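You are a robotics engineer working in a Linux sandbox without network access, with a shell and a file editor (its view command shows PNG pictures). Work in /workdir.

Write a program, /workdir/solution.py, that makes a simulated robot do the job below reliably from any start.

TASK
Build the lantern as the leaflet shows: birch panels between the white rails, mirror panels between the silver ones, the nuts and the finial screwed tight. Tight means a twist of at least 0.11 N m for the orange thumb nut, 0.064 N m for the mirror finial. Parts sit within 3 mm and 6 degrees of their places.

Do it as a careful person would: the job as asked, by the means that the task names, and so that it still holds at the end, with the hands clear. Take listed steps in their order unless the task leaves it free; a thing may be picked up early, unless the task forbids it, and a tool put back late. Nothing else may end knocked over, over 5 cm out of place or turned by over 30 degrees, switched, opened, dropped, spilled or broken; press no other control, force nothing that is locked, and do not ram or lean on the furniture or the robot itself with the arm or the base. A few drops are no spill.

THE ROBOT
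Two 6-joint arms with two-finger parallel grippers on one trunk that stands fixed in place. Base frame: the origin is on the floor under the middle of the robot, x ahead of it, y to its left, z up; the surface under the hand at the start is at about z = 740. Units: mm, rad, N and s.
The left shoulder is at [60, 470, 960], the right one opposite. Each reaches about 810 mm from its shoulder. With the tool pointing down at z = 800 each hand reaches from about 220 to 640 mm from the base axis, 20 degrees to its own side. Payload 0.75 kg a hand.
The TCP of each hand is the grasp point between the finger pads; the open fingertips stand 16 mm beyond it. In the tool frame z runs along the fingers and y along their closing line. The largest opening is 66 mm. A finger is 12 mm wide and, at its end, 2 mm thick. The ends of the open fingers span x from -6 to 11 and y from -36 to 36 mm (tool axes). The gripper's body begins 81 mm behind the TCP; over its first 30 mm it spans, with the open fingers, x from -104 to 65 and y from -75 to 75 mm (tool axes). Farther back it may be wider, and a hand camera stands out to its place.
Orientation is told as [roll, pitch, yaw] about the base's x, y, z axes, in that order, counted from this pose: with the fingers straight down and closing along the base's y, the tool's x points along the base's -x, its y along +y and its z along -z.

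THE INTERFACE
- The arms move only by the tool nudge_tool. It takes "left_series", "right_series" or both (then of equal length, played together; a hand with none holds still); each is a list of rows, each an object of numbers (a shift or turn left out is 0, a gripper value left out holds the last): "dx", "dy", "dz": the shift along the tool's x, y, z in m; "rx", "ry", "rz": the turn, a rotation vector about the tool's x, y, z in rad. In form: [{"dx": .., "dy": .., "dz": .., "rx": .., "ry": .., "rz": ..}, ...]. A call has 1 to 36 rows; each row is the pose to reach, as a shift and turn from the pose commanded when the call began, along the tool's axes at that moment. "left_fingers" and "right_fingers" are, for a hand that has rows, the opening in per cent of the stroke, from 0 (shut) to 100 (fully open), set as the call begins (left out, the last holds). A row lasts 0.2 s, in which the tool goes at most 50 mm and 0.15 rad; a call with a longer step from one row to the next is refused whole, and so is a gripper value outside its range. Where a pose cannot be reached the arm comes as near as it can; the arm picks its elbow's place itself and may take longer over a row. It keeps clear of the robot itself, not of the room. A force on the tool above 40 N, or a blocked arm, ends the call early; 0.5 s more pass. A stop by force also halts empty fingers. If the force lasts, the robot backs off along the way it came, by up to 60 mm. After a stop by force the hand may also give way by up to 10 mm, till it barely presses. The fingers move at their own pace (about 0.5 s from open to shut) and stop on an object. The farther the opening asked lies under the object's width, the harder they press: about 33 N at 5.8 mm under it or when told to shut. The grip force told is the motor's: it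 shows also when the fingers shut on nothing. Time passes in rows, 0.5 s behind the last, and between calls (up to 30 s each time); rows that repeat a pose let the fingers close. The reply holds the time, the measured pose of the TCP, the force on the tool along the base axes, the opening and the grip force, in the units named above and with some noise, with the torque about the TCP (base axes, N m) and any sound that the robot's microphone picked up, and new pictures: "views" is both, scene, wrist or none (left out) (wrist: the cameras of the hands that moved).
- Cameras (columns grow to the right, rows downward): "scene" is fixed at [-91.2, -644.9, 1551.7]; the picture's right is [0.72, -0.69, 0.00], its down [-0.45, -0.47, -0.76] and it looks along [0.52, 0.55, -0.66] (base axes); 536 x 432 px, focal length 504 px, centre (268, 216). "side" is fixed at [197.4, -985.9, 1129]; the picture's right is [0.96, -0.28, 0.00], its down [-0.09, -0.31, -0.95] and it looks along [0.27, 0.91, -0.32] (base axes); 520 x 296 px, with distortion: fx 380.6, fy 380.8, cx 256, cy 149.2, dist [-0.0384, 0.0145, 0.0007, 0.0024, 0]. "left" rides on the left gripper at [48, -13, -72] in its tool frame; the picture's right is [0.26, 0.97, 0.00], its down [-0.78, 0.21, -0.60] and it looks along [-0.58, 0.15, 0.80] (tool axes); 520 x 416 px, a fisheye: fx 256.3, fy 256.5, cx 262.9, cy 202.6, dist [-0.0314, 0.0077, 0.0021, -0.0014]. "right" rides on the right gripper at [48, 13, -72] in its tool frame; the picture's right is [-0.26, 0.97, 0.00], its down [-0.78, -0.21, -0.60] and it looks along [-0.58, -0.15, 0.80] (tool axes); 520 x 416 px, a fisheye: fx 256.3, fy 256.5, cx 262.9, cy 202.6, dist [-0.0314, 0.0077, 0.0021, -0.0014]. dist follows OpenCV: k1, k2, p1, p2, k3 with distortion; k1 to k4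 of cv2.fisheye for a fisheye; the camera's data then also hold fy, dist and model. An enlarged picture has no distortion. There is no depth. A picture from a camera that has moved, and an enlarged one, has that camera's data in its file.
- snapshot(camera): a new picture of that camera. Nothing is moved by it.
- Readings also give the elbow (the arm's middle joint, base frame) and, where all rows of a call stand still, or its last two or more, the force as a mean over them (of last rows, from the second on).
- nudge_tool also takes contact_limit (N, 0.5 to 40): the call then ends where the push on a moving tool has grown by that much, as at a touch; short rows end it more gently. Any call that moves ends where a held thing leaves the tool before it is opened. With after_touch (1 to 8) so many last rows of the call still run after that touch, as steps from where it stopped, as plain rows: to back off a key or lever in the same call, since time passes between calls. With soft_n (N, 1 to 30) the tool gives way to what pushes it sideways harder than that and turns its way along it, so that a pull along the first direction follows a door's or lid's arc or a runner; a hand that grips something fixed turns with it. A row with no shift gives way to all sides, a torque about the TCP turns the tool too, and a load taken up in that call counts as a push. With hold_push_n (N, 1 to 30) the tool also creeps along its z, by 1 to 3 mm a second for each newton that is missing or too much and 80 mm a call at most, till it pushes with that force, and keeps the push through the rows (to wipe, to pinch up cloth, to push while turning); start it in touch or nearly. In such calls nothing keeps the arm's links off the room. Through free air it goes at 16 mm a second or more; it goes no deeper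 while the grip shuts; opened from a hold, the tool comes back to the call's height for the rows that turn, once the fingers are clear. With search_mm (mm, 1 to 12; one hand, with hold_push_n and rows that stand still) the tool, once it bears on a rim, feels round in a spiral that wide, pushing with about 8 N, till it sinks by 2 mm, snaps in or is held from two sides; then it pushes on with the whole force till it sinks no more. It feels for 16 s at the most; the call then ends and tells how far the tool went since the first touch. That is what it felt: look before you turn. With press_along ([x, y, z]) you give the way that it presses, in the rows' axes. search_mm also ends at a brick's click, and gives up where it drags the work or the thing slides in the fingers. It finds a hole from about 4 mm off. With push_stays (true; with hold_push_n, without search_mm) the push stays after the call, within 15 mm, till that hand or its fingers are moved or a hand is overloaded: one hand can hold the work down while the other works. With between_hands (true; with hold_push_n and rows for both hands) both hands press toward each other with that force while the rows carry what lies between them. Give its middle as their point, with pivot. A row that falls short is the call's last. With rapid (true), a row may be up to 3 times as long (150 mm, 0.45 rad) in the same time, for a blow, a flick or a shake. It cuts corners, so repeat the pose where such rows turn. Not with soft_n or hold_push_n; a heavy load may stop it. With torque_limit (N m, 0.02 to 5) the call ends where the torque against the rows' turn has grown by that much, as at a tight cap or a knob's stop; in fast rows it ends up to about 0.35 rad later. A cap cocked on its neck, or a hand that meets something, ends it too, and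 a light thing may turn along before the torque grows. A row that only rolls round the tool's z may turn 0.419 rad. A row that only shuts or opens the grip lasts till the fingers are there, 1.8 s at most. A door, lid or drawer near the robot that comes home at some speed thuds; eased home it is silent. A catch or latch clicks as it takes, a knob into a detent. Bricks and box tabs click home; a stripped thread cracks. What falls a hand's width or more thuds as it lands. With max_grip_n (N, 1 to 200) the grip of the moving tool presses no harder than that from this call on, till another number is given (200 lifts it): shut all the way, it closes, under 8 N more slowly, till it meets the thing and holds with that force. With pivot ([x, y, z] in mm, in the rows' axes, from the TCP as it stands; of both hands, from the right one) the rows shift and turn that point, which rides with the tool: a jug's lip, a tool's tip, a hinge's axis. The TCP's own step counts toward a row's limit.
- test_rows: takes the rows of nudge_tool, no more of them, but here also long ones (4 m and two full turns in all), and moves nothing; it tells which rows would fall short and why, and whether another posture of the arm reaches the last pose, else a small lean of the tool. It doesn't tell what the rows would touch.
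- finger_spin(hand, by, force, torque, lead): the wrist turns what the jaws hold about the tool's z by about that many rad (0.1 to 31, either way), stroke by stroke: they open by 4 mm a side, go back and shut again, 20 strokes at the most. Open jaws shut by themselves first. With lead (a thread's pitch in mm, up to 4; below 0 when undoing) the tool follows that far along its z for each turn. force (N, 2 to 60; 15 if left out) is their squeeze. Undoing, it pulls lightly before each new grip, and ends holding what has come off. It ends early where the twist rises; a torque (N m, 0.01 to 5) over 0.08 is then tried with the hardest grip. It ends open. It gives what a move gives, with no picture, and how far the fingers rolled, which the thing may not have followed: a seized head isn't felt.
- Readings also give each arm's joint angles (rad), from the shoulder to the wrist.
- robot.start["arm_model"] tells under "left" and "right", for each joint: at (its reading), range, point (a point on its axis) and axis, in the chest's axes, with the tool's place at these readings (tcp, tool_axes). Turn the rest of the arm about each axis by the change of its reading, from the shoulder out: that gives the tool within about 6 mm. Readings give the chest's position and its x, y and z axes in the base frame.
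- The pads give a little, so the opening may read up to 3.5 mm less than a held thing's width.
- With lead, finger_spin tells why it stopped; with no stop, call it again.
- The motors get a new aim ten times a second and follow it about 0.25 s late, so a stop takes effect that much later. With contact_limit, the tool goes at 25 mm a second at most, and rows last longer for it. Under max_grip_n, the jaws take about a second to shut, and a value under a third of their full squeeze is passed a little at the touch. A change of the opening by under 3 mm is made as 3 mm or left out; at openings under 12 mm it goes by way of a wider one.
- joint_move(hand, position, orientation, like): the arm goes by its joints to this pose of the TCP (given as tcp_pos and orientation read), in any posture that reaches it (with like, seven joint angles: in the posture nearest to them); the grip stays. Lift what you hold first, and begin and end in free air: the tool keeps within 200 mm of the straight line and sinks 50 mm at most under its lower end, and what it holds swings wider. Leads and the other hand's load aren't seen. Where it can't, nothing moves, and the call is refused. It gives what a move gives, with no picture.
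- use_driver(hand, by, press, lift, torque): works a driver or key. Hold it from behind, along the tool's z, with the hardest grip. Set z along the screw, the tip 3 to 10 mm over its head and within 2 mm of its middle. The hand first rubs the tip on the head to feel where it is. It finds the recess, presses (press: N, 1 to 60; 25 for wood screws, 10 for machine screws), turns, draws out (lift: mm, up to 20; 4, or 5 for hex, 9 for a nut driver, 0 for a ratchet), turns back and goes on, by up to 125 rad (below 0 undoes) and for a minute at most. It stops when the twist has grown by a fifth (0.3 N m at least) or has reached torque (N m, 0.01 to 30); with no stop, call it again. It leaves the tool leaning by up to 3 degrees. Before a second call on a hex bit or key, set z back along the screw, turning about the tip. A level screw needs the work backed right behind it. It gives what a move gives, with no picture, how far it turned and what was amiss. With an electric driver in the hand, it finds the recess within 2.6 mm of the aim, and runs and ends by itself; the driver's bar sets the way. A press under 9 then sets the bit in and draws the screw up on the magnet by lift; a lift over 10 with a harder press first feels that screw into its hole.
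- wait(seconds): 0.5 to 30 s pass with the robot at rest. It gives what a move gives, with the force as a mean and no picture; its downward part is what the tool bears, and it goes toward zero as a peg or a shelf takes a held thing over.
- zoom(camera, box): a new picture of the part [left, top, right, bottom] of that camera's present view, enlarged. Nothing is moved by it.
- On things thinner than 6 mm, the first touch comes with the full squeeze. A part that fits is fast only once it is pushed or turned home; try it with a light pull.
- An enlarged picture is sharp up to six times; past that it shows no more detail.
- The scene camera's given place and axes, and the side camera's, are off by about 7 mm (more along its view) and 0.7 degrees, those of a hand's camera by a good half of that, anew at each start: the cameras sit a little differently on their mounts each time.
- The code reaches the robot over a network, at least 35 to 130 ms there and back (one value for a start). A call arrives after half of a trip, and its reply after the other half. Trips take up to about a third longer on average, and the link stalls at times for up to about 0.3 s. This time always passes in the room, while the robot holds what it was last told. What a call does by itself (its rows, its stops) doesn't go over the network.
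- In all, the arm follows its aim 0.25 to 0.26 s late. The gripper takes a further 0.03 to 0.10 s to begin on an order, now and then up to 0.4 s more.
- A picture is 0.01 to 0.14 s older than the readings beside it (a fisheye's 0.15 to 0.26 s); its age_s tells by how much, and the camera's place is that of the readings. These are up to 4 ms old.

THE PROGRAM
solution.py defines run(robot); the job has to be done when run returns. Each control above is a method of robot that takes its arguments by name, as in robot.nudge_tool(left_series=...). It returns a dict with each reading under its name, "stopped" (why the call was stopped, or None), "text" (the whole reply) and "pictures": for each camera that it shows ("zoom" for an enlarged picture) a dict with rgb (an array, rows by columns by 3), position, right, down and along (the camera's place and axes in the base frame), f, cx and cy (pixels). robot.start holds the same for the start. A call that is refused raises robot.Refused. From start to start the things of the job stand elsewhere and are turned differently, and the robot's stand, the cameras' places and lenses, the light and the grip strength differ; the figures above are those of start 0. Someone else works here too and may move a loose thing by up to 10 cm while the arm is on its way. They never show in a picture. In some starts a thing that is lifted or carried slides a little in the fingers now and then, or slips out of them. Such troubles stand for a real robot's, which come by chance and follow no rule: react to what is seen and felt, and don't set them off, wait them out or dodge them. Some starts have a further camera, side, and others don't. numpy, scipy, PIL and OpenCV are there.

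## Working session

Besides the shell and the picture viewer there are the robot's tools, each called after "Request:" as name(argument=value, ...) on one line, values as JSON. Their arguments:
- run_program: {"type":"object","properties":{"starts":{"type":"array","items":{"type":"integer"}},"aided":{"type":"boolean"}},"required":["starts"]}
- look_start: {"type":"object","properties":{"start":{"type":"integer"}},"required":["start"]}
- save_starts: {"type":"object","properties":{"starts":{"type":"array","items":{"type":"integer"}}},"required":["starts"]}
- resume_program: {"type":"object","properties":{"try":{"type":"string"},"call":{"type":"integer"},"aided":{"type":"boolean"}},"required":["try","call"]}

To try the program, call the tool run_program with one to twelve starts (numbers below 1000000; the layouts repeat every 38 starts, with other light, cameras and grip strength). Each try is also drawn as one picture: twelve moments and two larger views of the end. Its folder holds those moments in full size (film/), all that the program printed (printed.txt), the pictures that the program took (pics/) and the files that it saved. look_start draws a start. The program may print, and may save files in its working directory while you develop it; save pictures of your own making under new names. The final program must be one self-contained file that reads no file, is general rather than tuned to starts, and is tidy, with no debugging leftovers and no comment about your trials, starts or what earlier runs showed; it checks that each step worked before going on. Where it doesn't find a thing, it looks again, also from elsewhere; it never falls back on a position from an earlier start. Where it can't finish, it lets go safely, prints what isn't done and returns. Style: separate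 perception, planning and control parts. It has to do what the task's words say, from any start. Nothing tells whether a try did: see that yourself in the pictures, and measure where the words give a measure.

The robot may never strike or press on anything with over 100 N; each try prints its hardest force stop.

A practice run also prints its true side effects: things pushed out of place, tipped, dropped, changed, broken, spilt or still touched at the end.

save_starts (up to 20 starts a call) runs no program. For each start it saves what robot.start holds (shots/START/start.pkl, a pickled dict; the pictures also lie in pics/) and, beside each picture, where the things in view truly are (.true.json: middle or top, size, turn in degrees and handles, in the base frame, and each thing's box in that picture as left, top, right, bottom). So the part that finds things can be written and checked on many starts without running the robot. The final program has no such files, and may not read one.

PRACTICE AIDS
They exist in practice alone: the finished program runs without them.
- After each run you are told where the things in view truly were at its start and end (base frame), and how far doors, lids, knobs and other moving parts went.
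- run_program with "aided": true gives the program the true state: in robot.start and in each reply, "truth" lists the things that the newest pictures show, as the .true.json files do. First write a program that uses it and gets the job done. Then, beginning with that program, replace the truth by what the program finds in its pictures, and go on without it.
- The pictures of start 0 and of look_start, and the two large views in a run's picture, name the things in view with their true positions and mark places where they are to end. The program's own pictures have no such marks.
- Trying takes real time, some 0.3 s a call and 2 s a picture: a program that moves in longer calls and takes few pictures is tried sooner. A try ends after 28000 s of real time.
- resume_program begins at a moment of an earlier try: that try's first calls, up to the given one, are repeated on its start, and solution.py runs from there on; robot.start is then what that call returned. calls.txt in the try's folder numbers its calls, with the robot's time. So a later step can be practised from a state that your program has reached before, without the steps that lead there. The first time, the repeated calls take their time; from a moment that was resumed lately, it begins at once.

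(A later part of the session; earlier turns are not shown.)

```bash
cd /workdir && cat src/g_finding.py src/m_start.py
```

```text
# ======================================================================
# Perception: finding things
# ======================================================================

TABLE_LEVEL = -10.
LEVELS = np.array([TABLE_LEVEL, 0., FRAME_TOP])
PROBES = 40
DIRECTIONS = np.float32(np.vstack([corners(24, 1., 0.)[:12], corners(12, 0.92, 0.39), corners(8, 0.66, 0.75), (0, 0, 1)]))


def upright(pose):
    return pose[2, 2] > 0.999


def toppled(pose):
    return pose[2, 2] < 0.7


def rests_flat(kind, pose):
    """Whether a part stands or lies flat on one of the LEVELS."""
    return np.abs(pose[2, :3]).max() > 0.999 and np.abs(LEVELS - apply(pose, kind.skin)[:, 2].min()).min() < 2.5


def may_overhang(kind):
    """Whether a part is so wide that it may lie aslant over the mat's edge."""
    return kind.radius > 40


def overhead(view, height, xs, ys):
    """A view redrawn as a map of a level plane, x along the rows, and where that map is valid."""
    size = len(ys), len(xs)
    xs, ys = (cv2.resize(axis[None], (len(axis) // 4, 1))[0] for axis in (xs, ys))
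    points = np.stack(np.broadcast_arrays(xs[:, None], ys[None, :], float(height)), -1)
    pixels = view.pixels(apply(inverse(view.pose), points))
    seen = view.sees(points.reshape(-1, 3)).reshape(points.shape[:2])
    return view.sample(cv2.resize(pixels, size)), cv2.resize(cv2.erode(seen.astype(np.uint8), None), size) > 0


def base_candidates(view, level):
    """Poses at which the base's bright rails and ring seem to lie, the likeliest first."""
    step = 1.5
    grid = np.arange(-300, 300, step)
    xs, ys = grid + view.eye[0], grid + view.eye[1]
    colours, valid = overhead(view, level + RAIL_TOP, xs, ys)
    ridges = cv2.morphologyEx(colours.min(2), cv2.MORPH_TOPHAT, np.ones((7, 7), np.uint8)) * valid
    ridges = cv2.GaussianBlur(np.sqrt(ridges), (0, 0), 1.)
    mean, square = (cv2.blur(image, (97, 97))[48:-48, 48:-48] for image in (ridges, ridges ** 2))
    contrast = np.sqrt(np.maximum(square - mean ** 2, 0) + 1)
    x, y = np.mgrid[-48:49, -48:49] * step
    found = []
    for scale, yaw in itertools.product((0.88, 0.94, 1., 1.06, 1.12), np.arange(-30, 30, 6) * DEG):
        radius, angle = np.hypot(x, y) / scale, (np.arctan2(y, x) - yaw + 30 * DEG) % (60 * DEG) - 30 * DEG
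        out, along = radius * np.cos(angle), np.abs(radius * np.sin(angle))
        shape = (radius > RING[0]) & (radius < RING[1])
        for near, far in RAILS:
            shape |= (out > near) & (out < far) & (along < RAIL_HALF)
        shape = cv2.GaussianBlur(shape.astype(np.float32), (0, 0), 1.)
        scores = cv2.matchTemplate(ridges, shape / shape.std(), cv2.TM_CCOEFF) / contrast
        row, column = np.unravel_index(scores.argmax(), scores.shape)
        middle = np.array([xs[row + 48], ys[column + 48], level + RAIL_TOP])
        found.append((scores.max(), shift(*view.eye + (middle - view.eye) / scale - [0, 0, RAIL_TOP]) @ turn_z(yaw)))
    return [pose for _, pose in sorted(found, key=lambda entry: -entry[0])[:4]]


def find_base(view, level):
    """The base's pose in a view whose camera pose is only roughly known; None if it isn't seen."""
    fits = [fit(BARE_BASE, pose, spread((2, 2, 8), (5, 5, 3)), [view]) for pose in base_candidates(view, level)]
    best = max(fits, key=lambda result: result.match * result.count)
    best = fit(BARE_BASE, best.pose, spread((1, 1, 4), 2), [view])
    return best.pose if best.match > 0.5 and best.count > 150 else None


def long_rods_swapped(views):
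    """Whether the long rods stand where the model has the short ones."""
    evidence = np.zeros(2)
    for view, rod in itertools.product(views, range(6)):
        edges = flanks(view.eye, **rod_outline(rod, ROD_TOPS[1] + 6, ROD_TOPS[0] - 2))
        edges = edges[view.sees(edges[:, :3])]
        if len(edges):
            appeal = Trace(view, np.eye(4), edges, np.zeros((6, 6)), 8.).appeal(2.)
            evidence[rod % 2] += appeal[:, appeal.shape[1] // 2].sum()
    return evidence[1] > evidence[0]


def white_sides(views):
    """The three sides with white rails: their flanks are light, the silver ones mirror the dark plate."""
    shades = [[], []]
    for view, side in itertools.product(views, range(6)):
        eye = apply(turn_z(-side * 60 * DEG), view.eye)
        face, out = (RAILS[1, 1], 1) if eye[0] > SLOT else (RAILS[0, 0], -1)
        if abs(eye[0] - face) > 0.3 * eye[2]:
            spots = box([face + 0.5 * out], np.linspace(-15, 15, 7), [(PLATE_TOP + RAIL_TOP) / 2])
            shades[side % 2] += list(view.colours(apply(turn_z(side * 60 * DEG), spots)).mean(1))
    return list(range(int(np.median(shades[1]) > np.median(shades[0])), 6, 2))


def find_mount(side, pictures):
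    """How a hand's camera sits, from the open fingers' outline in several of its pictures."""
    still = dict(pictures[0], rgb=np.mean([picture["rgb"] for picture in pictures], axis=0))
    view = View(still, camera_mount(side), np.zeros((6, 6)))
    outline = Model([], [finger_edges(STROKE)])
    fits = [fit(outline, shift(z=depth), spread((4, 3, 3), 0.5), [view]) for depth in (-9, -3, 3, 9)]
    best = fit(outline, max(fits, key=lambda result: result.match).pose, spread(1.5, 0.5), [view])
    if best.match < 0.6:
        return None
    mount = inverse(best.pose) @ view.pose
    return mount, adjoint(mount).T @ best.information @ adjoint(mount)


def edge_maps(views, height, xs, ys):
    """The edges at a height, as the views agree on them: maps of their direction and of twice it."""
    maps, cover = np.zeros((4, len(xs), len(ys)), np.float32), 0.3
    for view in views:
        colours, valid = overhead(view, height, xs, ys)
        along_x, along_y = (cv2.Sobel(np.sqrt(colours), cv2.CV_32F, *order) / 10 for order in ((0, 1), (1, 0)))
        steepness = (view.eye[2] - height) / np.sqrt((xs[:, None] - view.eye[0]) ** 2 + (ys - view.eye[1]) ** 2 + 1e4)
        weight = (valid * np.minimum(steepness, 1.5) ** 2).astype(np.float32)
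        xx, yy, xy = (np.einsum("ijk,ijk->ij", *pair) for pair in
                      ((along_x, along_x), (along_y, along_y), (along_x, along_y)))
        size = xx + yy + 0.25
        maps[:2] += np.array([along_x @ [1, 1, 1], along_y @ [1, 1, 1]]) * (weight / np.sqrt(3 * size))
        maps[2:] += np.array([xx - yy, 2 * xy]) * (weight / size)
        cover = cover + weight
    return maps / cover


def outline_scores(maps, outline, step):
    """How well an outline lies on the maps' edges with its origin at each spot."""
    half = int(np.abs(outline[:, :2]).max() / step) + 2
    cells = np.rint(outline[:, :2] / step).astype(int).T + half
    outward, shade = np.arctan2(outline[:, 7], outline[:, 6]), outline[:, 9]
    wanted = np.array([-shade * np.cos(outward), -shade * np.sin(outward),
                       (shade == 0) * np.cos(2 * outward), (shade == 0) * np.sin(2 * outward)])
    kernels = np.zeros((4, 2 * half + 1, 2 * half + 1), np.float32)
    np.add.at(kernels, (slice(None), *cells), wanted / len(outline))
    return sum(cv2.filter2D(plane, -1, kernel, borderType=cv2.BORDER_CONSTANT)
               for plane, kernel in zip(maps, kernels) if kernel.any())


def standing_candidates(kind, views, region, count):
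    """Poses within the bounds of some points at which a part may stand on the mat, with scores, the best first."""
    radius = np.hypot(*kind.outline[:, :2].T).max()
    step = 1.25 if radius < 40 else 2.
    xs, ys = (np.arange(low - radius, high + radius, step) for low, high in zip(region.min(0)[:2], region.max(0)[:2]))
    maps = edge_maps(views, kind.outline[0, 2], xs, ys)
    best, best_yaw = np.full(maps.shape[1:], -1., np.float32), np.zeros(maps.shape[1:], np.float32)
    for yaw in np.arange(0, 2 * np.pi / kind.folds, 2 * step / radius) if kind.folds else [0.]:
        scores = outline_scores(maps, moved(kind.outline, turn_z(yaw)), step)
        best_yaw[scores > best] = yaw
        best = np.maximum(best, scores)
    cells = zip(*np.nonzero((best == maximum_filter(best, 17)) & (best > 0.2)))
    return [(best[row, column], shift(xs[row], ys[column]) @ turn_z(best_yaw[row, column]))
            for row, column in sorted(cells, key=lambda cell: -best[cell])[:count]]


def edge_field(views, xs, ys, zs):
    """For each of the DIRECTIONS and each point of a grid: how far the views agree on such an edge there (%)."""
    field = np.zeros((len(DIRECTIONS), len(zs), len(xs), len(ys)), np.int16)
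    angles = [view.edge_angles() for view in views]
    for level, z in enumerate(zs):
        points = np.stack(np.broadcast_arrays(xs[:, None], ys[None, :], z), -1)
        votes, cover = np.zeros((*points.shape[:2], len(DIRECTIONS)), np.float32), np.zeros((*points.shape[:2], 1))
        for view, doubled in zip(views, angles):
            rays, (right, down, ahead) = points - view.eye, view.pose[:3, :3].T
            rays /= np.linalg.norm(rays, axis=-1, keepdims=True)
            weight = np.clip(-3 * rays[..., 2] - 1.2, 0, 1)
            seen = weight > 0
            seen[seen] = view.sees(points[seen])
            pixels = view.pixels(apply(inverse(view.pose), points)).astype(np.float32)
            cosine, sine = cv2.remap(doubled, pixels, None, cv2.INTER_LINEAR)[seen].T * weight[seen]
            rays = rays[seen]
            halfway = (rays + ahead) / (1 + rays @ ahead)[:, None]
            u, v = (np.float32(axis - (rays @ axis)[:, None] * halfway) @ DIRECTIONS.T for axis in (right, down))
            votes[seen] += np.float32(cosine)[:, None] * (v * v - u * u) - np.float32(2 * sine)[:, None] * u * v
            cover[seen, 0] += weight[seen]
        field[:, level] = (100 * votes / np.maximum(cover, 2.5)).transpose(2, 0, 1)
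    return field


def attitudes(kind, step):
    """Ways in which a part may have fallen, about a step apart at its rim; no two look alike."""
    folds = 6 if kind is FRAME else kind.folds
    for tilt in np.linspace(0, 90 if kind.length else 64, 9) * DEG:
        rolls = max(1, round(30 * np.sin(tilt) / folds)) if folds else 1
        yaws = np.arange(0, 2 * np.pi / (1 if tilt else folds or 360), min(1.6 * step / kind.span, 15 * DEG))
        for roll, yaw in itertools.product(np.arange(rolls) / rolls / (folds or 1), yaws):
            yield kind.resting(turn_z(yaw) @ turn_y(tilt) @ turn_z(2 * np.pi * roll))


def probes(kind, pose):
    """Edge points that a part shows from above, and points beyond its ends where its flanks must not go on."""
    eye = apply(inverse(pose), (0, 0, 400))
    edges = kind.edges(eye)
    edges = edges[~kind.solids.grown(-0.4).hide(eye, edges[:, :3])]
    flank = edges[edges[:, 5] > 0.99] if kind.span > 30 and kind.length and toppled(pose) else edges[:0]
    beyond = flank[np.linspace(0, len(flank) - 1, 16).astype(int)] if len(flank) else flank
    beyond[:, 2] = np.resize([-10, kind.height + 10, -20, kind.height + 20], len(beyond))
    return moved(edges[np.linspace(0, len(edges) - 1, PROBES).astype(int)], pose), moved(beyond, pose)


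def fallen_candidates(kind, views, region, count):
    """Poses within the bounds of some points at which a part may lie or lean, with scores, the best first."""
    steps = np.array([7., *[np.clip(kind.span / 14, 2, 4)] * 2])
    margin = int((kind.span + 22) / steps[1]) + 1
    xs, ys = (np.arange(low - margin * steps[1], high + margin * steps[1], steps[1])
              for low, high in zip(region.min(0)[:2], region.max(0)[:2]))
    lows = np.arange(TABLE_LEVEL, ROD_TOPS[0], steps[0])
    zs = lows[0] + steps[0] * np.arange(len(lows) + 2 * kind.span / steps[0] + 5)
    field = edge_field(views, xs, ys, zs).reshape(len(DIRECTIONS), -1)
    size, strides = len(lows) * len(xs) * len(ys), np.array([len(xs) * len(ys), len(ys), 1])
    best, which, poses = np.zeros(size, np.int16), np.zeros(size, np.int16), list(attitudes(kind, steps[1]))
    for index, pose in enumerate(poses):
        scores = np.zeros(size, np.int16)
        for edges, count_in in zip(probes(kind, pose), (np.add, np.subtract)):
            cells = np.rint(edges[:, [2, 0, 1]] / steps).clip([0, -margin, -margin]).astype(int) + [0, margin, margin]
            for direction, first in zip(np.abs(edges[:, 3:6] @ DIRECTIONS.T).argmax(1), cells @ strides):
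                count_in(scores, field[direction, first:first + size], out=scores)
        np.putmask(which, scores > best, index)
        np.maximum(best, scores, out=best)
    best, which = (grid.reshape(len(lows), len(xs), len(ys))[:, :-2 * margin, :-2 * margin] for grid in (best, which))
    peaks = np.argwhere(best == maximum_filter(best, (3, 5, 5)))
    for k, i, j in peaks[np.argsort(-best[tuple(peaks.T)])[:count]]:
        yield best[k, i, j] / 100 / PROBES, shift(xs[i + margin], ys[j + margin], lows[k]) @ poses[which[k, i, j]]


def resting_cov(kind, pose, doubt, flat):
    """How far a resting part may be off a pose: by `doubt` mm aside and, unless it rests `flat`, up and aslant."""
    points = apply(pose, kind.skin)
    low, high = points.min(0), points.max(0)
    rise, tilt = (0.6, 0.3) if flat else (3., 3.)
    cov = spread((doubt, doubt, rise), (tilt, tilt, 2 * doubt / (high - low)[:2].max() / DEG))
    return carry(inverse(pose) @ shift(*(low + high)[:2] / 2, low[2]), cov)


def fit_resting(kind, guess, views, doubt, flat):
    """Fits a resting part to the three nearest of the views that have it in sight."""
    points = apply(guess, kind.lasting[:, :3])
    near = sorted(views, key=lambda view: np.linalg.norm(view.eye - points.mean(0)))
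    near = list(itertools.islice((view for view in near if view.sees(points).mean() > 0.7), 3))
    return fit(kind, guess, resting_cov(kind, guess, doubt, flat), near)


def find_standing(kind, views, region, count):
    """Poses of parts that seem to stand on the mat, each with the margin by which it passed.

    The finial needs less merit than the rest, as its sides mirror the mat.
    """
    for score, pose in standing_candidates(kind, views, region, 3 * count + 3):
        result = fit_resting(kind, pose, views, 1.5, flat=True)
        if may_overhang(kind) and result.match < 0.7:
            result = better(result, fit_resting(kind, pose, views, 2., flat=False))
        margin = score + result.match - (0.88 if kind is FINIAL else 1.05)
        if result.match > 0.42 and margin > 0:
            yield margin, levelled(result.pose, 0.) if upright(result.pose) else result.pose


def flattened(kind, pose):
    """The nearest pose in which a part stands or lies flat, on one of the LEVELS if it is close to that."""
    axis = pose[:3, np.abs(pose[2, :3]).argmax()]
    turn = np.cross(axis * np.sign(axis[2]), (0, 0, 1))
    middle = shift(*apply(pose, kind.middle))
    flat = middle @ from_twist([0, 0, 0, *turn / np.sinc(np.arccos(min(1, abs(axis[2]))) / np.pi)]) @ inverse(middle) @ pose
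    rise = min(LEVELS - apply(flat, kind.skin)[:, 2].min(), key=abs)
    return shift(z=rise) @ flat if abs(rise) < 5 else flat


def fit_fallen(kind, guess, views):
    """Fits a part that has fallen. It lies flat, unless it clearly fits better aslant."""
    guesses = [guess, guess @ turn_z(60 * DEG)] if kind is FRAME else [guess]
    fits = [fit_resting(kind, fit_resting(kind, pose, views, 2.5, False).pose, views, 1.5, False) for pose in guesses]
    aslant = max(fits, key=lambda result: result.match)
    flat = fit_resting(kind, flattened(kind, aslant.pose), views, 1.5, flat=True)
    return better(flat._replace(pose=flattened(kind, flat.pose)), aslant)


def borne(kind, pose, known):
    """Whether it is plain what keeps a part up: the mat or the table, or one of the known solids."""
    skin = apply(pose, kind.skin)
    on_ground = skin[:, 2].min() < 4 and np.abs(pose[2, :3]).max() > 0.96
    return skin[:, 2].min() > TABLE_LEVEL - 4 and (on_ground or known.distance(skin).min() < 6)


def find_fallen(kind, views, region, count, known, least):
    """Poses of parts that seem to have fallen among known solids, each with its margin over the least merit."""
    clear = ((score, pose) for score, pose in fallen_candidates(kind, views, region, 60)
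             if known.distance(apply(pose, kind.skin)).min() > -6)
    for score, pose in itertools.islice(clear, 6 + 3 * count):
        result = fit_fallen(kind, pose, views)
        merit = 2 * score + (result.match + result.worst) / 2 - 10 / (result.count + 1) - 0.3 * (not borne(kind, result.pose, known))
        note('cand', kind.name, merit, score, result.match, result.worst, result.count, apply(result.pose, kind.middle).round(), np.arccos(result.pose[2, 2]) / DEG, borne(kind, result.pose, known)) if merit > .7 else None
        if merit > least:
            yield merit - least, result.pose


def whiteness(panel, views):
    """The share of a panel's faces that looks white: much of a birch panel's, little of a mirror's."""
    shares = []
    for view in views:
        eye = apply(inverse(panel), view.eye)
        spots = box([2.5 * np.sign(eye[0])], np.linspace(-18, 18, 7), np.linspace(30, 85, 8))
        colours = view.colours(apply(panel, spots))
        if abs(eye[0]) > 0.12 * np.linalg.norm(eye) and len(colours) > 20:
            shares.append(((colours.min(1) > 0.8 * colours.max(1)) & (colours.min(1) > 70)).mean())
    return np.median(shares) if shares else 0.3


def panel_seen(pose, views, wanted):
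    """The kind of a panel. One that lies may mirror the white ceiling, so it is what is still wanted."""
    if not upright(pose) and not (wanted[BIRCH] and wanted[MIRROR]):
        return BIRCH if wanted[BIRCH] else MIRROR
    return BIRCH if whiteness(pose, views) > 0.6 else MIRROR


def right_way_round(kind, pose, views):
    """A lying part's pose, turned end for end if its top is at the other end."""
    if kind.top_mark is None or pose[2, 2] > 0.9:
        return pose
    near = sorted(views, key=lambda view: np.linalg.norm((view.eye - pose[:3, 3])[:2]))[:3]

    def red(either):
        colours = [view.colours(apply(either, kind.top_mark)) for view in near]
        return np.median(np.vstack(colours + [np.zeros(3)])[:, 0])

    return max((pose, pose @ kind.end_for_end), key=red)


def find_things(views, region, wanted, known, least_fallen):
    """The parts in a region, as pairs of kind and pose: at most the wanted numbers.

    Fallen parts are searched for only if a least merit is given for them. The surest parts are taken
    first, and none may run into another or into the known solids.
    """
    counts, found = Counter(), []
    for kind, count in wanted.items():
        counts[BIRCH if kind in PANELS else kind] += count
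    for kind, count in counts.items():
        fallen = find_fallen(kind, views, region, count, known, least_fallen) if least_fallen else ()
        found += [(margin, kind, pose) for margin, pose in (*find_standing(kind, views, region, count), *fallen)]
    things, left = [], Counter(wanted)
    for margin, kind, pose in sorted(found, key=lambda entry: -entry[0]):
        if kind in PANELS:
            kind = panel_seen(pose, views, left)
        note("found", kind.name, margin, pose[:3, 3], pose[2, 2], left[kind], known.distance(apply(pose, kind.skin)).min())
        over_middle = apply(pose, kind.solids.balls[0, :3]) + box((0,), (0,), (0, 5, 10))
        clear = (known.distance(apply(pose, kind.skin)).min() > (-4.5 if least_fallen else -1)
                 and known.distance(over_middle).min() > 1)
        if clear and left[kind] > 0:
            things.append((kind, right_way_round(kind, pose, views)))
            known = Solids.join([known, Solids.of([apply(pose, kind.skin)])])
            left[kind] -= 1
    return things


def fit_seen(kind, guess, view):
    """Fits a resting part as one camera sees it: the camera's own error goes into the part's pose."""
    exact = copy.copy(view)
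    exact.cov = spread(0.05, 0.02)
    own = carry(inverse(guess) @ view.pose, view.cov)
    result = fit(kind, guess, own + resting_cov(kind, guess, 3., rests_flat(kind, guess)), [exact])
    if result.match < 0.7:
        cov = own + resting_cov(kind, guess, 3., rests_flat(kind, guess) and not may_overhang(kind))
        result = fit_again(result, kind, [shift(*aside) @ guess for aside in corners(6, 6., 0.)], cov, [exact])
    return result


def fit_held(kind, tool, in_hand, views):
    """Fits a part that a hand holds; it may have slid down in the fingers."""
    guess, pads = tool @ in_hand, inverse(in_hand) @ shift(*PAD)
    result = fit(kind, guess, carry(pads, spread((1.8, 0.8, 1.8), (1.5, 2.5, 1.5))), views)
    slid = [shift(z=-drop) @ guess for drop in (-5, 0, 6, 12, 18)]
    return fit_again(result, kind, slid, carry(pads, spread((3, 1, 3), (1.5, 5, 1.5))), views)


def fit_placed(kind, guess, views):
    """Fits a part that was put in a place; it may have stuck higher up."""
    cov = spread((1, 1, 2), 1.5)
    result = fit(kind, guess, cov, views)
    if result.match < 0.7:
        result = fit_again(result, kind, [shift(z=rise) @ guess for rise in (0, 5, 10, 15)], 3 * cov, views)
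    return result


# ======================================================================
# The job: getting one's bearings
# ======================================================================

MAT_LEVEL = 750.
# Swing, tilt and roll of the tool (degrees) and the camera's distance for the views of the base.
CALIBRATION_VIEWS = ((0, 15, 0, 250), (0, 15, 70, 230), (-10, 25, 130, 230), (35, 30, -20, 240),
                     (0, 15, -70, 230), (-35, 30, 20, 240), (0, 42, 0, 250))


class Bench:
    """Both arms, and what is known about the table."""

    def __init__(self, robot):
        self.link = Link(robot)
        self.world = World(Calibration(shift(450, 0, MAT_LEVEL)))
        self.arms = {side: Arm(self.link, side, self.world) for side in SIDES}
        self.arms["left"].other, self.arms["right"].other = self.arms["right"], self.arms["left"]

    @property
    def calibration(self):
        return self.world.calibration

    @staticmethod
    def high_posture(side, swing, reach, tilt):
        """A posture high over the table, swung from straight ahead toward the other arm."""
        azimuth = SIGN[side] * swing * DEG
        place = SHOULDER[side] + [reach * np.cos(azimuth), reach * np.sin(azimuth), 50]
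        return backward(side, shift(*place) @ lean(azimuth, tilt * DEG))

    def parking(self, arm):
        return self.high_posture(arm.side, 25, 330, 5)

    def park(self, arm):
        arm.travel(self.parking(arm))

    def go(self, arm, q, then=(), **options):
        """Takes an arm to a posture. The other gives way if it bars that, or the tool's poses after it."""
        room = arm.room()
        if any(room.elbow_room(tool) < 15 for tool in (self.calibration.tool(arm.side, q), *then)):
            self.park(arm.other)
        try:
            arm.travel(q, **options)
        except Blocked:
            self.park(arm.other)
            arm.travel(q, **options)

    def wake(self):
        for arm in self.arms.values():
            arm.drive.restart(self.parking(arm))

    def spot_base(self, arm):
        """Looks for the base from high up. Returns the view, and the base's pose in it."""
        for swing, reach, tilt in ((52, 520, 20), (35, 500, 15), (70, 540, 25), (50, 400, 10), (52, 600, 35)):
            arm.drive.follow([self.high_posture(arm.side, swing, reach, tilt)], opening=STROKE, rest=2)
            view = arm.wide_view()
            view.cov = np.zeros((6, 6))
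            base = find_base(view, 0.)
            if base is not None:
                return view, base
        raise Trouble("the base isn't to be seen")

    def adopt_base(self, view, base):
        """Makes the base's axes the world's, with the long rods where the model has them."""
        view = copy.copy(view)
        view.pose, view.blockers = inverse(base) @ view.pose, view.blockers.at(inverse(base))
        if long_rods_swapped([view]):
            base = base @ turn_z(60 * DEG)
        base = inverse(self.calibration.root) @ base
        self.world.calibration = Calibration(shift(*base[:2, 3], MAT_LEVEL) @ turn_z(heading(base[:2, 0])))

    def anchor(self, view, doubtful=None):
        """Corrects a view's camera pose by the lantern in it, and learns from that. True if it could.

        A `doubtful` thing is left out of the lantern, and so is what may lie behind it.
        """
        loose, root = [thing for thing in self.world.things if not thing.placed], self.calibration.root
        lantern = Assembly([thing for thing in self.world.placed() if thing is not doubtful])
        probe = view.among(*(thing.solids for thing in loose), *([doubtful.solids.grown(2)] if doubtful else []))
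        probe.cov = np.zeros((6, 6))
        result = fit(lantern, np.eye(4), carry(view.pose, view.cov), [probe])
        note("anchor", view.side, result.match, result.count, to_twist(result.pose) / [1, 1, 1, DEG, DEG, DEG])
        keep("anchor", views=[probe], kind=lantern, pose=result.pose, guess=np.eye(4), cov=carry(view.pose, view.cov)) if len(self.world.placed()) > 1 else None
        if result.match < 0.48 or result.count < 50:
            return False
        view.pose, view.blockers = inverse(result.pose) @ view.pose, view.blockers.at(inverse(result.pose))
        view.cov = carry(inverse(view.pose), result.cov)
        self.calibration.saw_base(view.side, view.q, view.pose,
                                  adjoint(view.pose).T @ result.information @ adjoint(view.pose))
        for thing in loose:
            thing.pose = self.calibration.root @ inverse(root) @ thing.pose
        return True

    def renewed(self, view):
        """A view with its camera's pose as the calibration now has it."""
        pose = self.calibration.camera(view.side, view.q)
        view = copy.copy(view)
        view.blockers = view.blockers.at(pose @ inverse(view.pose))
        view.pose, view.cov = pose, self.calibration.camera_cov(view.side, view.q)
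        return view

    def calibrate(self, arm, first):
        """Shows an arm's camera the base from several sides. Returns those views."""
        view, base = self.spot_base(arm)
        camera = inverse(base) @ view.pose
        if first:
            self.adopt_base(view, base)
        expected = self.calibration.camera(arm.side, view.q)
        camera = min((turn_z(k * 60 * DEG) @ camera for k in range(6)), key=lambda pose: gap(pose, expected)[1])
        self.calibration.saw_base(arm.side, view.q, camera, np.linalg.inv(carry(inverse(camera), spread(0.6, 0.4))))
        views, pictures = [], []
        for swing, tilt, roll, distance in CALIBRATION_VIEWS:
            q = look_posture(arm.room(), (0, 0, PLATE_TOP), distance, *np.array([swing, tilt, roll]) * DEG)
            if q is not None:
                arm.travel(q, rest=1)
                pictures.append(arm.wide_picture())
                view = arm.view_of(pictures[-1])
                if self.anchor(view):
                    views.append(view)
        mount = find_mount(arm.side, pictures) if len(views) >= 4 else None
        if mount is None:
            raise Trouble("the %s camera could not be calibrated" % arm.side)
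        self.calibration.saw_fingers(arm.side, *mount)
        return views
```

```bash
cd /workdir && cat src/e_vision.py && cat dev/harness.py dev/e16.py && cat dev/lib.py
```

```text
# ======================================================================
# Perception: pictures, and fitting a model's edges to them
# ======================================================================

class View:
    """A picture with its camera's pose, that pose's covariance and what may hide things in it."""

    FISHEYE_EDGE = 1.03

    def __init__(self, picture, pose=None, cov=None, blockers=None):
        self.rgb = cv2.GaussianBlur(picture["rgb"].astype(np.float32), (0, 0), 0.7)
        self.focal = np.array([picture["f"], picture.get("fy", picture["f"])])
        self.centre = np.array([picture["cx"], picture["cy"]]) - 0.5
        self.bend = picture["dist"] if picture.get("model") == "fisheye" else None
        self.pose, self.cov, self.blockers = pose, cov, blockers

    @property
    def eye(self):
        return self.pose[:3, 3]

    def among(self, *solids):
        """The same view with more that may hide things."""
        view = copy.copy(self)
        view.blockers = Solids.join([self.blockers, *solids])
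        return view

    def pixels(self, local):
        """Where points given in the camera's axes lie in the picture."""
        if self.bend is None:
            return local[..., :2] / np.maximum(local[..., 2:], 1e-3) * self.focal + self.centre
        radius = np.maximum(np.hypot(local[..., 0], local[..., 1]), 1e-9)
        angle = np.arctan2(radius, local[..., 2])
        bent = angle * np.polyval([*self.bend[3::-1], 1.], angle ** 2)
        return local[..., :2] * (bent / radius)[..., None] * self.focal + self.centre

    def covers(self, pixels, margin=4):
        size = np.array(self.rgb.shape[1::-1])
        inside = ((pixels > margin) & (pixels < size - 1 - margin)).all(-1)
        if self.bend is not None:
            inside &= np.linalg.norm((pixels - self.centre) / self.focal, axis=-1) < self.FISHEYE_EDGE
        return inside

    def sample(self, pixels):
        pixels = np.clip(pixels, -9, 9999).astype(np.float32)
        return cv2.remap(self.rgb, pixels[..., 0], pixels[..., 1], cv2.INTER_LINEAR,
                         borderMode=cv2.BORDER_REPLICATE)

    def edge_angles(self):
        """The cosine and the sine of twice the gradient's angle at each pixel, fading where there is no edge."""
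        across, down = (cv2.Sobel(np.sqrt(self.rgb), cv2.CV_32F, *order) / 8 for order in ((1, 0), (0, 1)))
        doubled = np.dstack([(across ** 2 - down ** 2).sum(2), 2 * (across * down).sum(2)])
        return cv2.GaussianBlur(doubled / ((across ** 2 + down ** 2).sum(2, keepdims=True) + 0.25), (0, 0), 1.2)

    def sees(self, points):
        seen = self.covers(self.pixels(apply(inverse(self.pose), points)))
        if self.blockers is not None and seen.any():
            seen[seen] = ~self.blockers.hide(self.eye, points[seen])
        return seen

    def colours(self, points):
        """The colours at those of the points that are in sight."""
        points = points[self.sees(points)]
        if not len(points):
            return np.zeros((0, 3))
        return self.sample(self.pixels(apply(inverse(self.pose), points))[None])[0]


class Trace:
    """How strong an edge there is along the normal of each of a model's edge points."""

    STEP = 0.5

    def __init__(self, view, pose, edges, cov, least=2.):
        to_camera = inverse(view.pose) @ pose
        local, turn = apply(to_camera, edges[:, :3]), to_camera[:3, :3]
        self.pixels = view.pixels(local)
        rates = np.stack([view.pixels(local + 0.01 * axis) - self.pixels for axis in turn.T], 2) / 0.01
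        along = np.einsum("nij,nj->ni", rates, edges[:, 3:6])
        along /= np.linalg.norm(along, axis=1, keepdims=True) + 1e-9
        normal = along[:, ::-1] * [1, -1]
        normal *= np.where(np.einsum("ni,nij,nj->n", normal, rates, edges[:, 6:9]) < 0, -1, 1)[:, None]
        slope = np.einsum("ni,nij->nj", normal, rates)
        self.normal = normal
        self.jacobian = np.c_[slope, np.cross(edges[:, :3], slope)]
        self.scale = np.median(np.linalg.norm(slope, axis=1))
        deviation = np.sqrt(np.einsum("ni,ij,nj->n", self.jacobian, cov, self.jacobian))
        self.reach = float(np.clip(3 * np.percentile(deviation, 90), least, 60))
        steps = np.arange(-np.ceil(self.reach) - 1.5, np.ceil(self.reach) + 1.6, self.STEP)
        spots = self.pixels[:, None] + steps[:, None] * normal[:, None]
        colours = sum(view.sample(spots + aside * along[:, None]) for aside in (-1.5, 0, 1.5)) / 3
        drop, shade = colours[:, :-2] - colours[:, 2:], edges[:, 9:]
        contrast = np.where(shade == 0, np.sqrt((drop ** 2).mean(2)), drop @ np.float32([.5, .3, .2]) * shade)
        brightness = colours[:, 1:-1].mean(2)
        self.strength = np.maximum(contrast, 0) * np.sqrt(150 / (brightness + 30))
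        self.offsets = steps[1:-1]

    def appeal(self, blur):
        """Between 0 and 1 for each point and offset: is there an edge about here?"""
        score = self.strength ** 2 / (self.strength ** 2 + 7. ** 2)
        width = max(1, int(blur / self.STEP))
        score = gaussian_filter1d(maximum_filter(score, (1, width)), blur / self.STEP / 2, axis=1)
        return score - score.mean(1, keepdims=True)

    def nearest(self):
        """The offset and the weight of the most likely edge for each point."""
        left, middle, right = self.strength[:, :-2], self.strength[:, 1:-1], self.strength[:, 2:]
        peaks = (middle >= left) & (middle > right) & (middle > 2.5)
        offsets = self.offsets[1:-1]
        score = np.where(peaks, np.sqrt(middle) * np.exp(-0.5 * (offsets / (0.7 * self.reach)) ** 2), 0)
        best = np.arange(len(score)), score.argmax(1)
        curve = np.minimum(left[best] - 2 * middle[best] + right[best], -1e-6)
        offset = offsets[best[1]] + np.clip(0.5 * (left[best] - right[best]) / curve, -1, 1) * self.STEP
        return offset, np.where(score[best] > 0, np.minimum(middle[best] / 12, 1), 0)


# `match` is the share of a model's edge points in sight that met an edge, `worst` that share among
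# the edges of the direction that did worst, and `count` the number of those points.
Fit = namedtuple("Fit", "pose cov information match worst count")


def visible_edges(model, pose, view):
    eye = apply(inverse(pose), view.eye)
    edges = model.edges(eye)
    if model.solids is not None:
        edges = edges[~model.solids.grown(-0.4).hide(eye, edges[:, :3])]
    return edges[view.sees(apply(pose, edges[:, :3]))]


def best_twist(traces, cov):
    """The twist under which the edges are best met, by a sampling search that narrows down."""
    random = np.random.default_rng(0)
    prior = np.linalg.inv(cov)
    mean, scatter = np.zeros(6), cov * 1.5
    for share in (5, 7, 10, 14, 20):
        twists = mean + random.standard_normal((500, 6)) @ np.linalg.cholesky(scatter).T
        twists[0] = mean
        score = -0.5 * np.einsum("ni,ij,nj->n", twists, prior, twists)
        for trace in traces:
            appeal = trace.appeal(max(1.5, trace.reach / share))
            columns = np.rint((trace.jacobian @ twists.T - trace.offsets[0]) / trace.STEP).astype(int)
            columns = np.clip(columns, 0, appeal.shape[1] - 1)
            score += 0.4 * np.take_along_axis(appeal, columns, 1).sum(0)
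        best = twists[np.argsort(-score)[:25]]
        mean, scatter = best[:8].mean(0), np.cov(best.T) * 1.3 + scatter * 0.08
    return mean


def worst_share(normals, met):
    weights = (normals @ corners(12, 1., 0.)[:6, :2].T) ** 4
    return (met @ weights / (weights.sum(0) + 1e-9)).min()


def fit(model, guess, cov, views):
    """The pose near a guess at which a model's edges lie best on the views' edges.

    Each view's camera may be off by its own covariance.
    """
    prior = np.linalg.inv(cov)
    shown = [(view, visible_edges(model, guess, view)) for view in views]
    shown = [(view, edges) for view, edges in shown if len(edges) >= 6]
    if not shown:
        return Fit(guess, cov, np.zeros((6, 6)), 0., 0., 0)
    doubts = [carry(inverse(guess) @ view.pose, view.cov) + spread(1e-3, 1e-4) for view, _ in shown]
    traces = [Trace(view, guess, edges, cov + doubt, 4.) for (view, edges), doubt in zip(shown, doubts)]
    pose = guess @ from_twist(best_twist(traces, cov))
    widest = max(trace.reach for trace in traces)
    own = [np.zeros(6) for _ in shown]
    for round_, reach in enumerate((np.clip(widest / 5, 3.5, 8), 3.5, 2.5, 2.)):
        if round_ in (0, 2):
            sights = [visible_edges(model, pose, view) for view, _ in shown]
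        found = []
        for index, (view, _) in enumerate(shown):
            if len(sights[index]):
                trace = Trace(view, pose @ from_twist(own[index]), sights[index], np.zeros((6, 6)), reach)
                offset, weight = trace.nearest()
                found.append((index, trace, offset + trace.jacobian @ own[index], weight))
        step, away = np.zeros(6), to_twist(inverse(guess) @ pose)
        for tolerance in (reach / 2, reach / 3, reach / 4):
            information, pull, couplings = np.zeros((6, 6)), np.zeros(6), []
            for index, trace, offset, weight in found:
                noise = max(tolerance, 0.5, 0.12 * trace.scale)
                rest = offset - trace.jacobian @ (step + own[index])
                weighted = trace.jacobian.T * (0.3 * weight / noise ** 2 / (1 + (rest / noise) ** 2 / 2) ** 2)
                hessian, gradient = weighted @ trace.jacobian, weighted @ offset
                gain = np.linalg.inv(hessian + np.linalg.inv(doubts[index]))
                information += hessian - hessian @ gain @ hessian
                pull += gradient - hessian @ gain @ gradient
                couplings.append((index, gain @ gradient, gain @ hessian))
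            step = np.linalg.solve(information + prior, pull - prior @ away)
            for index, alone, shared in couplings:
                own[index] = alone - shared @ step
        pose = pose @ from_twist(step)
    met = [(weight > 0.25) & (np.abs(offset - trace.jacobian @ (step + own[index])) < max(0.9, 0.25 * trace.scale))
           for index, trace, offset, weight in found]
    if not met:
        return Fit(guess, cov, np.zeros((6, 6)), 0., 0., 0)
    worst = np.mean([worst_share(trace.normal, hits) for (_, trace, _, _), hits in zip(found, met)])
    met, information = np.concatenate(met), (information + information.T) / 2
    return Fit(pose, np.linalg.inv(information + prior), information, met.mean(), worst, len(met))


def better(first, second):
    """The first of two fits, unless the second is clearly better."""
    return second if second.match > first.match + 0.04 and second.count > 0.6 * first.count else first


def fit_again(first, model, guesses, cov, views):
    return better(first, max((fit(model, guess, cov, views) for guess in guesses), key=lambda result: result.match))


# ---------------- development harness ----------------
import os, pickle, time, traceback, io, sys, json
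cv2.setNumThreads(1)
np.set_printoptions(precision=2, suppress=True, linewidth=200)
START = int(os.getcwd().rsplit('start', 1)[1]) if 'start' in os.getcwd() else -1
class Dev:
    troubles = 0; most_troubles = 8; most_time = 2600; most_wall = 3 * 3600; calls = 0; t = 0.; truth = None; t0 = time.time()
def note(*a):
    Dev.troubles += a[0] == 'TROUBLE'
    with open('log.txt', 'a') as f:
        f.write('%4d %6.1f ' % (Dev.calls, Dev.t) + ' '.join('%.2f' % x if isinstance(x, (float, np.floating)) else str(x) for x in a) + '\n')
class Pick(pickle.Pickler):
    def persistent_id(s, o):
        if isinstance(o, Spy): return '@robot'
        if isinstance(o, (type, Model)) or callable(o):
            for k, v in globals().items():
                if v is o and (not isinstance(o, type) or o.__module__ == __name__): return k
class Unpick(pickle.Unpickler):
    def persistent_load(s, k): return Dev.robot if k == '@robot' else globals()[k]
def dump(name, obj):
    with open(name, 'wb') as f: Pick(f).dump(obj)
def undump(name):
    with open(name, 'rb') as f: return Unpick(f).load()
def keep(tag, **k):
    with open('keep.pkl', 'ab') as f: Pick(f).dump(dict(k, tag=tag, call=Dev.calls))
def kept(run):
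    out = []
    with open(run + '/keep.pkl', 'rb') as f:
        while f.peek(1): out.append(Unpick(f).load())
    return out
def _slim(self):
    d = dict(self.__dict__); d['rgb'] = cv2.imencode('.png', np.rint(self.rgb).clip(0, 255).astype(np.uint8), [cv2.IMWRITE_PNG_COMPRESSION, 1])[1]; return d
def _fat(self, d):
    self.__dict__.update(d); self.rgb = cv2.imdecode(d['rgb'], 1).astype(np.float32)
View.__getstate__, View.__setstate__ = _slim, _fat
View.__copy__ = lambda self: (v := object.__new__(View), v.__dict__.update(self.__dict__))[0]
class Spy:
    def __init__(s, robot):
        s.r = robot; s.start = robot.start; s.Refused = robot.Refused; Dev.robot = s; Dev.truth = robot.start.get('truth')
    def __getattr__(s, n):
        def f(**a):
            if Dev.troubles > Dev.most_troubles or Dev.t > Dev.most_time or time.time() - Dev.t0 > Dev.most_wall or os.path.exists('/workdir/tmp/abort'): raise Abort()
            Dev.calls += 1
            r = getattr(s.r, n)(**a); Dev.t = r.get('t', Dev.t); Dev.truth = r.get('truth') or Dev.truth
            extra = [l for l in r['text'].split('\n') if not l.startswith(('stops so far', 't:', 'left_', 'right_', 'chest', 'left joints', 'right joints'))]
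            if n not in ('zoom', 'snapshot') and (extra or r['stopped']): note('TEXT', n, r['stopped'], ' | '.join(extra)[:600])
            with open('calls.pkl', 'ab') as g: pickle.dump((Dev.calls, n, a, {k: v for k, v in r.items() if k not in ('pictures', 'text')}), g)
            return r
        return f
Dev.robot = None
def checkpoint(obj, name=''):
    dump('cp%04d.pkl' % Dev.calls, obj); note('CHECKPOINT', name, 'cpu', time.process_time(), 'wall', time.time() - Dev.t0)
def resumed(robot):
    if robot.start['t'] < 0.5: return None
    path = open('/workdir/tmp/resume.txt').read().strip()
    Dev.calls = int(path[-8:-4]); obj = undump(path); note('RESUMED', path)
    return obj
def truth(bench, name):
    return [(apply(bench.calibration.root, t['centre']), t) for t in Dev.truth if name in t['name']]
real_run = run
class Abort(BaseException): pass
def run(robot):
    robot = Spy(robot)
    try: main(robot)
    except (Exception, Abort):
        note(traceback.format_exc()); print(traceback.format_exc()[-400:])
    import resource; note('END cpu', time.process_time(), 'wall', time.time() - Dev.t0, 'rss', resource.getrusage(0).ru_maxrss // 1000)
def tw(p): return to_twist(p) / [1, 1, 1, DEG, DEG, DEG]
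# full runs with forced drops. 380..759: frame, nut, roof; 760..1139: + panels; 1140..: + candle, posts
MODE = max(START, 0) // 380
if MODE:
    Dev.most_time = 2700; Dev.most_troubles = 30; Dev.most_wall = 2.2 * 3600
    RND = np.random.default_rng(START); old_travel = Arm.travel
    LEFT = Counter({FRAME: 2, NUT: 2, ROOF: 1})
    if MODE >= 2: LEFT.update({BIRCH: 1, MIRROR: 1})
    if MODE >= 3: LEFT.update({CANDLE: 1, POST: 2})
    def travel(self, q, opening=None, **options):
        kind = self.load and self.load.thing.kind
        if kind and LEFT[kind] > 0 and (KIT[kind] == 1 or RND.random() < (0.6 if KIT[kind] == 3 else 0.4)):
            route = self.room().route(self.drive.goal, q, self.drive.opening, self.load)
            if route is not None:
                P = self.drive.timed(route, 220., 0.68); n = 1 + int(RND.uniform(0.15, 0.95) * (len(P) - 1)); LEFT[kind] -= 1
                self.drive.send(P[:n]); note('DROPPED', kind.name, self.held[:3, 3], n, len(P))
                self.drive.work_fingers(self.load.grasp.width + 12); self._check(self.drive.work_fingers(0.))
        return old_travel(self, q, opening, **options)
    Arm.travel = travel
    def build(self):
        while self.todo:
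            if self.todo[0].on and not self.world.placed(self.todo[0].on) or self.todo[0].kind is NUT and not self.world.placed(FRAME): return
            if self.todo[0].kind is FINIAL: return
            seat = self.located(self.todo[0])
            try: self.persist(lambda: self.advance(seat), 6, seat)
            except Hopeless as e:
                note('HOPELESS', e)
                if any(a.load for a in self.arms.values()) or self.missing(): return
                for t in self.world.loose(seat.kind):
                    if not upright(t.pose): t.placed = True
            self.todo.pop(0)
    Builder.build = build
def main(robot):
    b = resumed(robot)
    if b is None: return real_run(robot)
    b.build(); b.withdraw()
import glob,pickle,time,sys,os
SRC=''.join(open(f).read() for f in sorted(glob.glob('/workdir/src/[a-z]_*.py')))
for a in sys.argv[1:]:
    if a.startswith('SCALE='): SRC=SRC.replace('SCALE = 1.008',a)
open('/workdir/tmp/all.py','w').write(SRC)
exec(compile(SRC,'/workdir/tmp/all.py','exec'))
np.set_printoptions(precision=2,suppress=True,linewidth=170)
from PIL import Image
sys.path.insert(0,'/workdir')
from mont import mont
def oldload(path):
    L=pickle.load(open(path+'/log.pkl','rb'))
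    for e in L:
        for p in (e['reply'].get('pictures') or {}).values(): p['rgb']=cv2.imdecode(p['rgb'],1)
    return L
def draw(view,model,pose,sc=1.,im=None,col=(255,0,0),gamma=1.):
    if im is None: im=cv2.resize((255*(view.rgb/255)**gamma).clip(0,255).astype(np.uint8),None,fx=sc,fy=sc,interpolation=cv2.INTER_CUBIC)
    if model is None: return im
    E=visible_edges(model,pose,view)
    for u in (view.pixels(apply(inverse(view.pose)@pose,E[:,:3]))+.5)*sc-.5:
        cv2.circle(im,(int(u[0]*16),int(u[1]*16)),10,col,-1,cv2.LINE_AA,4)
    return im
def sheet(ims,cols=3,sc=1,out='/workdir/tmp/a.png'): mont([Image.fromarray(i) for i in ims],out,cols,sc)
exec(open('/workdir/dev/harness.py').read())
def note(*a): print(' '.join('%.2f' % x if isinstance(x, (float, np.floating)) else str(x) for x in a))
np.set_printoptions(precision=2,suppress=True,linewidth=170)
def calls(run):
    out=[]
    with open(run+'/calls.pkl','rb') as f:
        while f.peek(1): out.append(pickle.load(f))
    return out
def replay(run):
    """(call, side, joint command path, q reading, reply, args)"""
    aim={}; out=[]; L=Link.__new__(Link)
    for n,name,a,r in calls(run):
        if name=='joint_move':
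            ro,p,y=a['orientation']; s=a['hand']; aim[s]=shift(*a['position'])@turn_z(y)@turn_y(p)@turn_x(ro)@TOOL_DOWN
            L.reply=r; out.append((n,s,np.array([backward(s,aim[s])]),L.joints(s),r,a))
        if name=='nudge_tool':
            for s in SIDES:
                if s+'_series' in a and s in aim:
                    P=[aim[s]@from_twist(np.array([w[k] for k in ('dx','dy','dz','rx','ry','rz')])*[1e3,1e3,1e3,1,1,1]) for w in a[s+'_series']]
                    aim[s]=P[-1]; L.reply=r; Q=[backward(s,p) for p in P]
                    if all(q is not None for q in Q): out.append((n,s,np.array(Q),L.joints(s),r,a))
    return out
def scatter(x,y,xl,yl,title='',col=None,size=(380,260),grid=5,lines=False):
    im=np.full((size[1],size[0],3),255,np.uint8); f=lambda a,b:(int((a-xl[0])/(xl[1]-xl[0])*size[0]),int((yl[1]-b)/(yl[1]-yl[0])*size[1]))
    gx,gy=grid if isinstance(grid,tuple) else (grid,grid)
    for g in np.arange(np.ceil(xl[0]/gx)*gx,xl[1],gx): cv2.line(im,f(g,yl[0]),f(g,yl[1]),(0,0,0) if abs(g)<1e-9 else (220,220,220))
    for g in np.arange(np.ceil(yl[0]/gy)*gy,yl[1],gy): cv2.line(im,f(xl[0],g),f(xl[1],g),(0,0,0) if abs(g)<1e-9 else (220,220,220))
    for k,(a,b) in enumerate(zip(x,y)):
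        cv2.circle(im,f(a,b),2,(255,0,0) if col is None else col[k],-1)
        if lines and k: cv2.line(im,f(x[k-1],y[k-1]),f(a,b),(150,150,150))
    cv2.putText(im,title,(3,12),0,.4,(0,0,0)); cv2.rectangle(im,(0,0),(size[0]-1,size[1]-1),(0,0,0)); return im

def _balls(self,d):
    self.__dict__.update(d)
    if 'balls' not in d:
        B=[]
        for P in self.planes:
            p=self.points[(self.points@P[:,:3].T+P[:,3]).max(1)<.7]
            if not len(p): B.append([0,0,0,1e4]); continue
            m=(p.min(0)+p.max(0))/2; B.append([*m,np.linalg.norm(p-m,axis=1).max()+4])
        self.balls=np.array(B)
Solids.__setstate__=_balls
```

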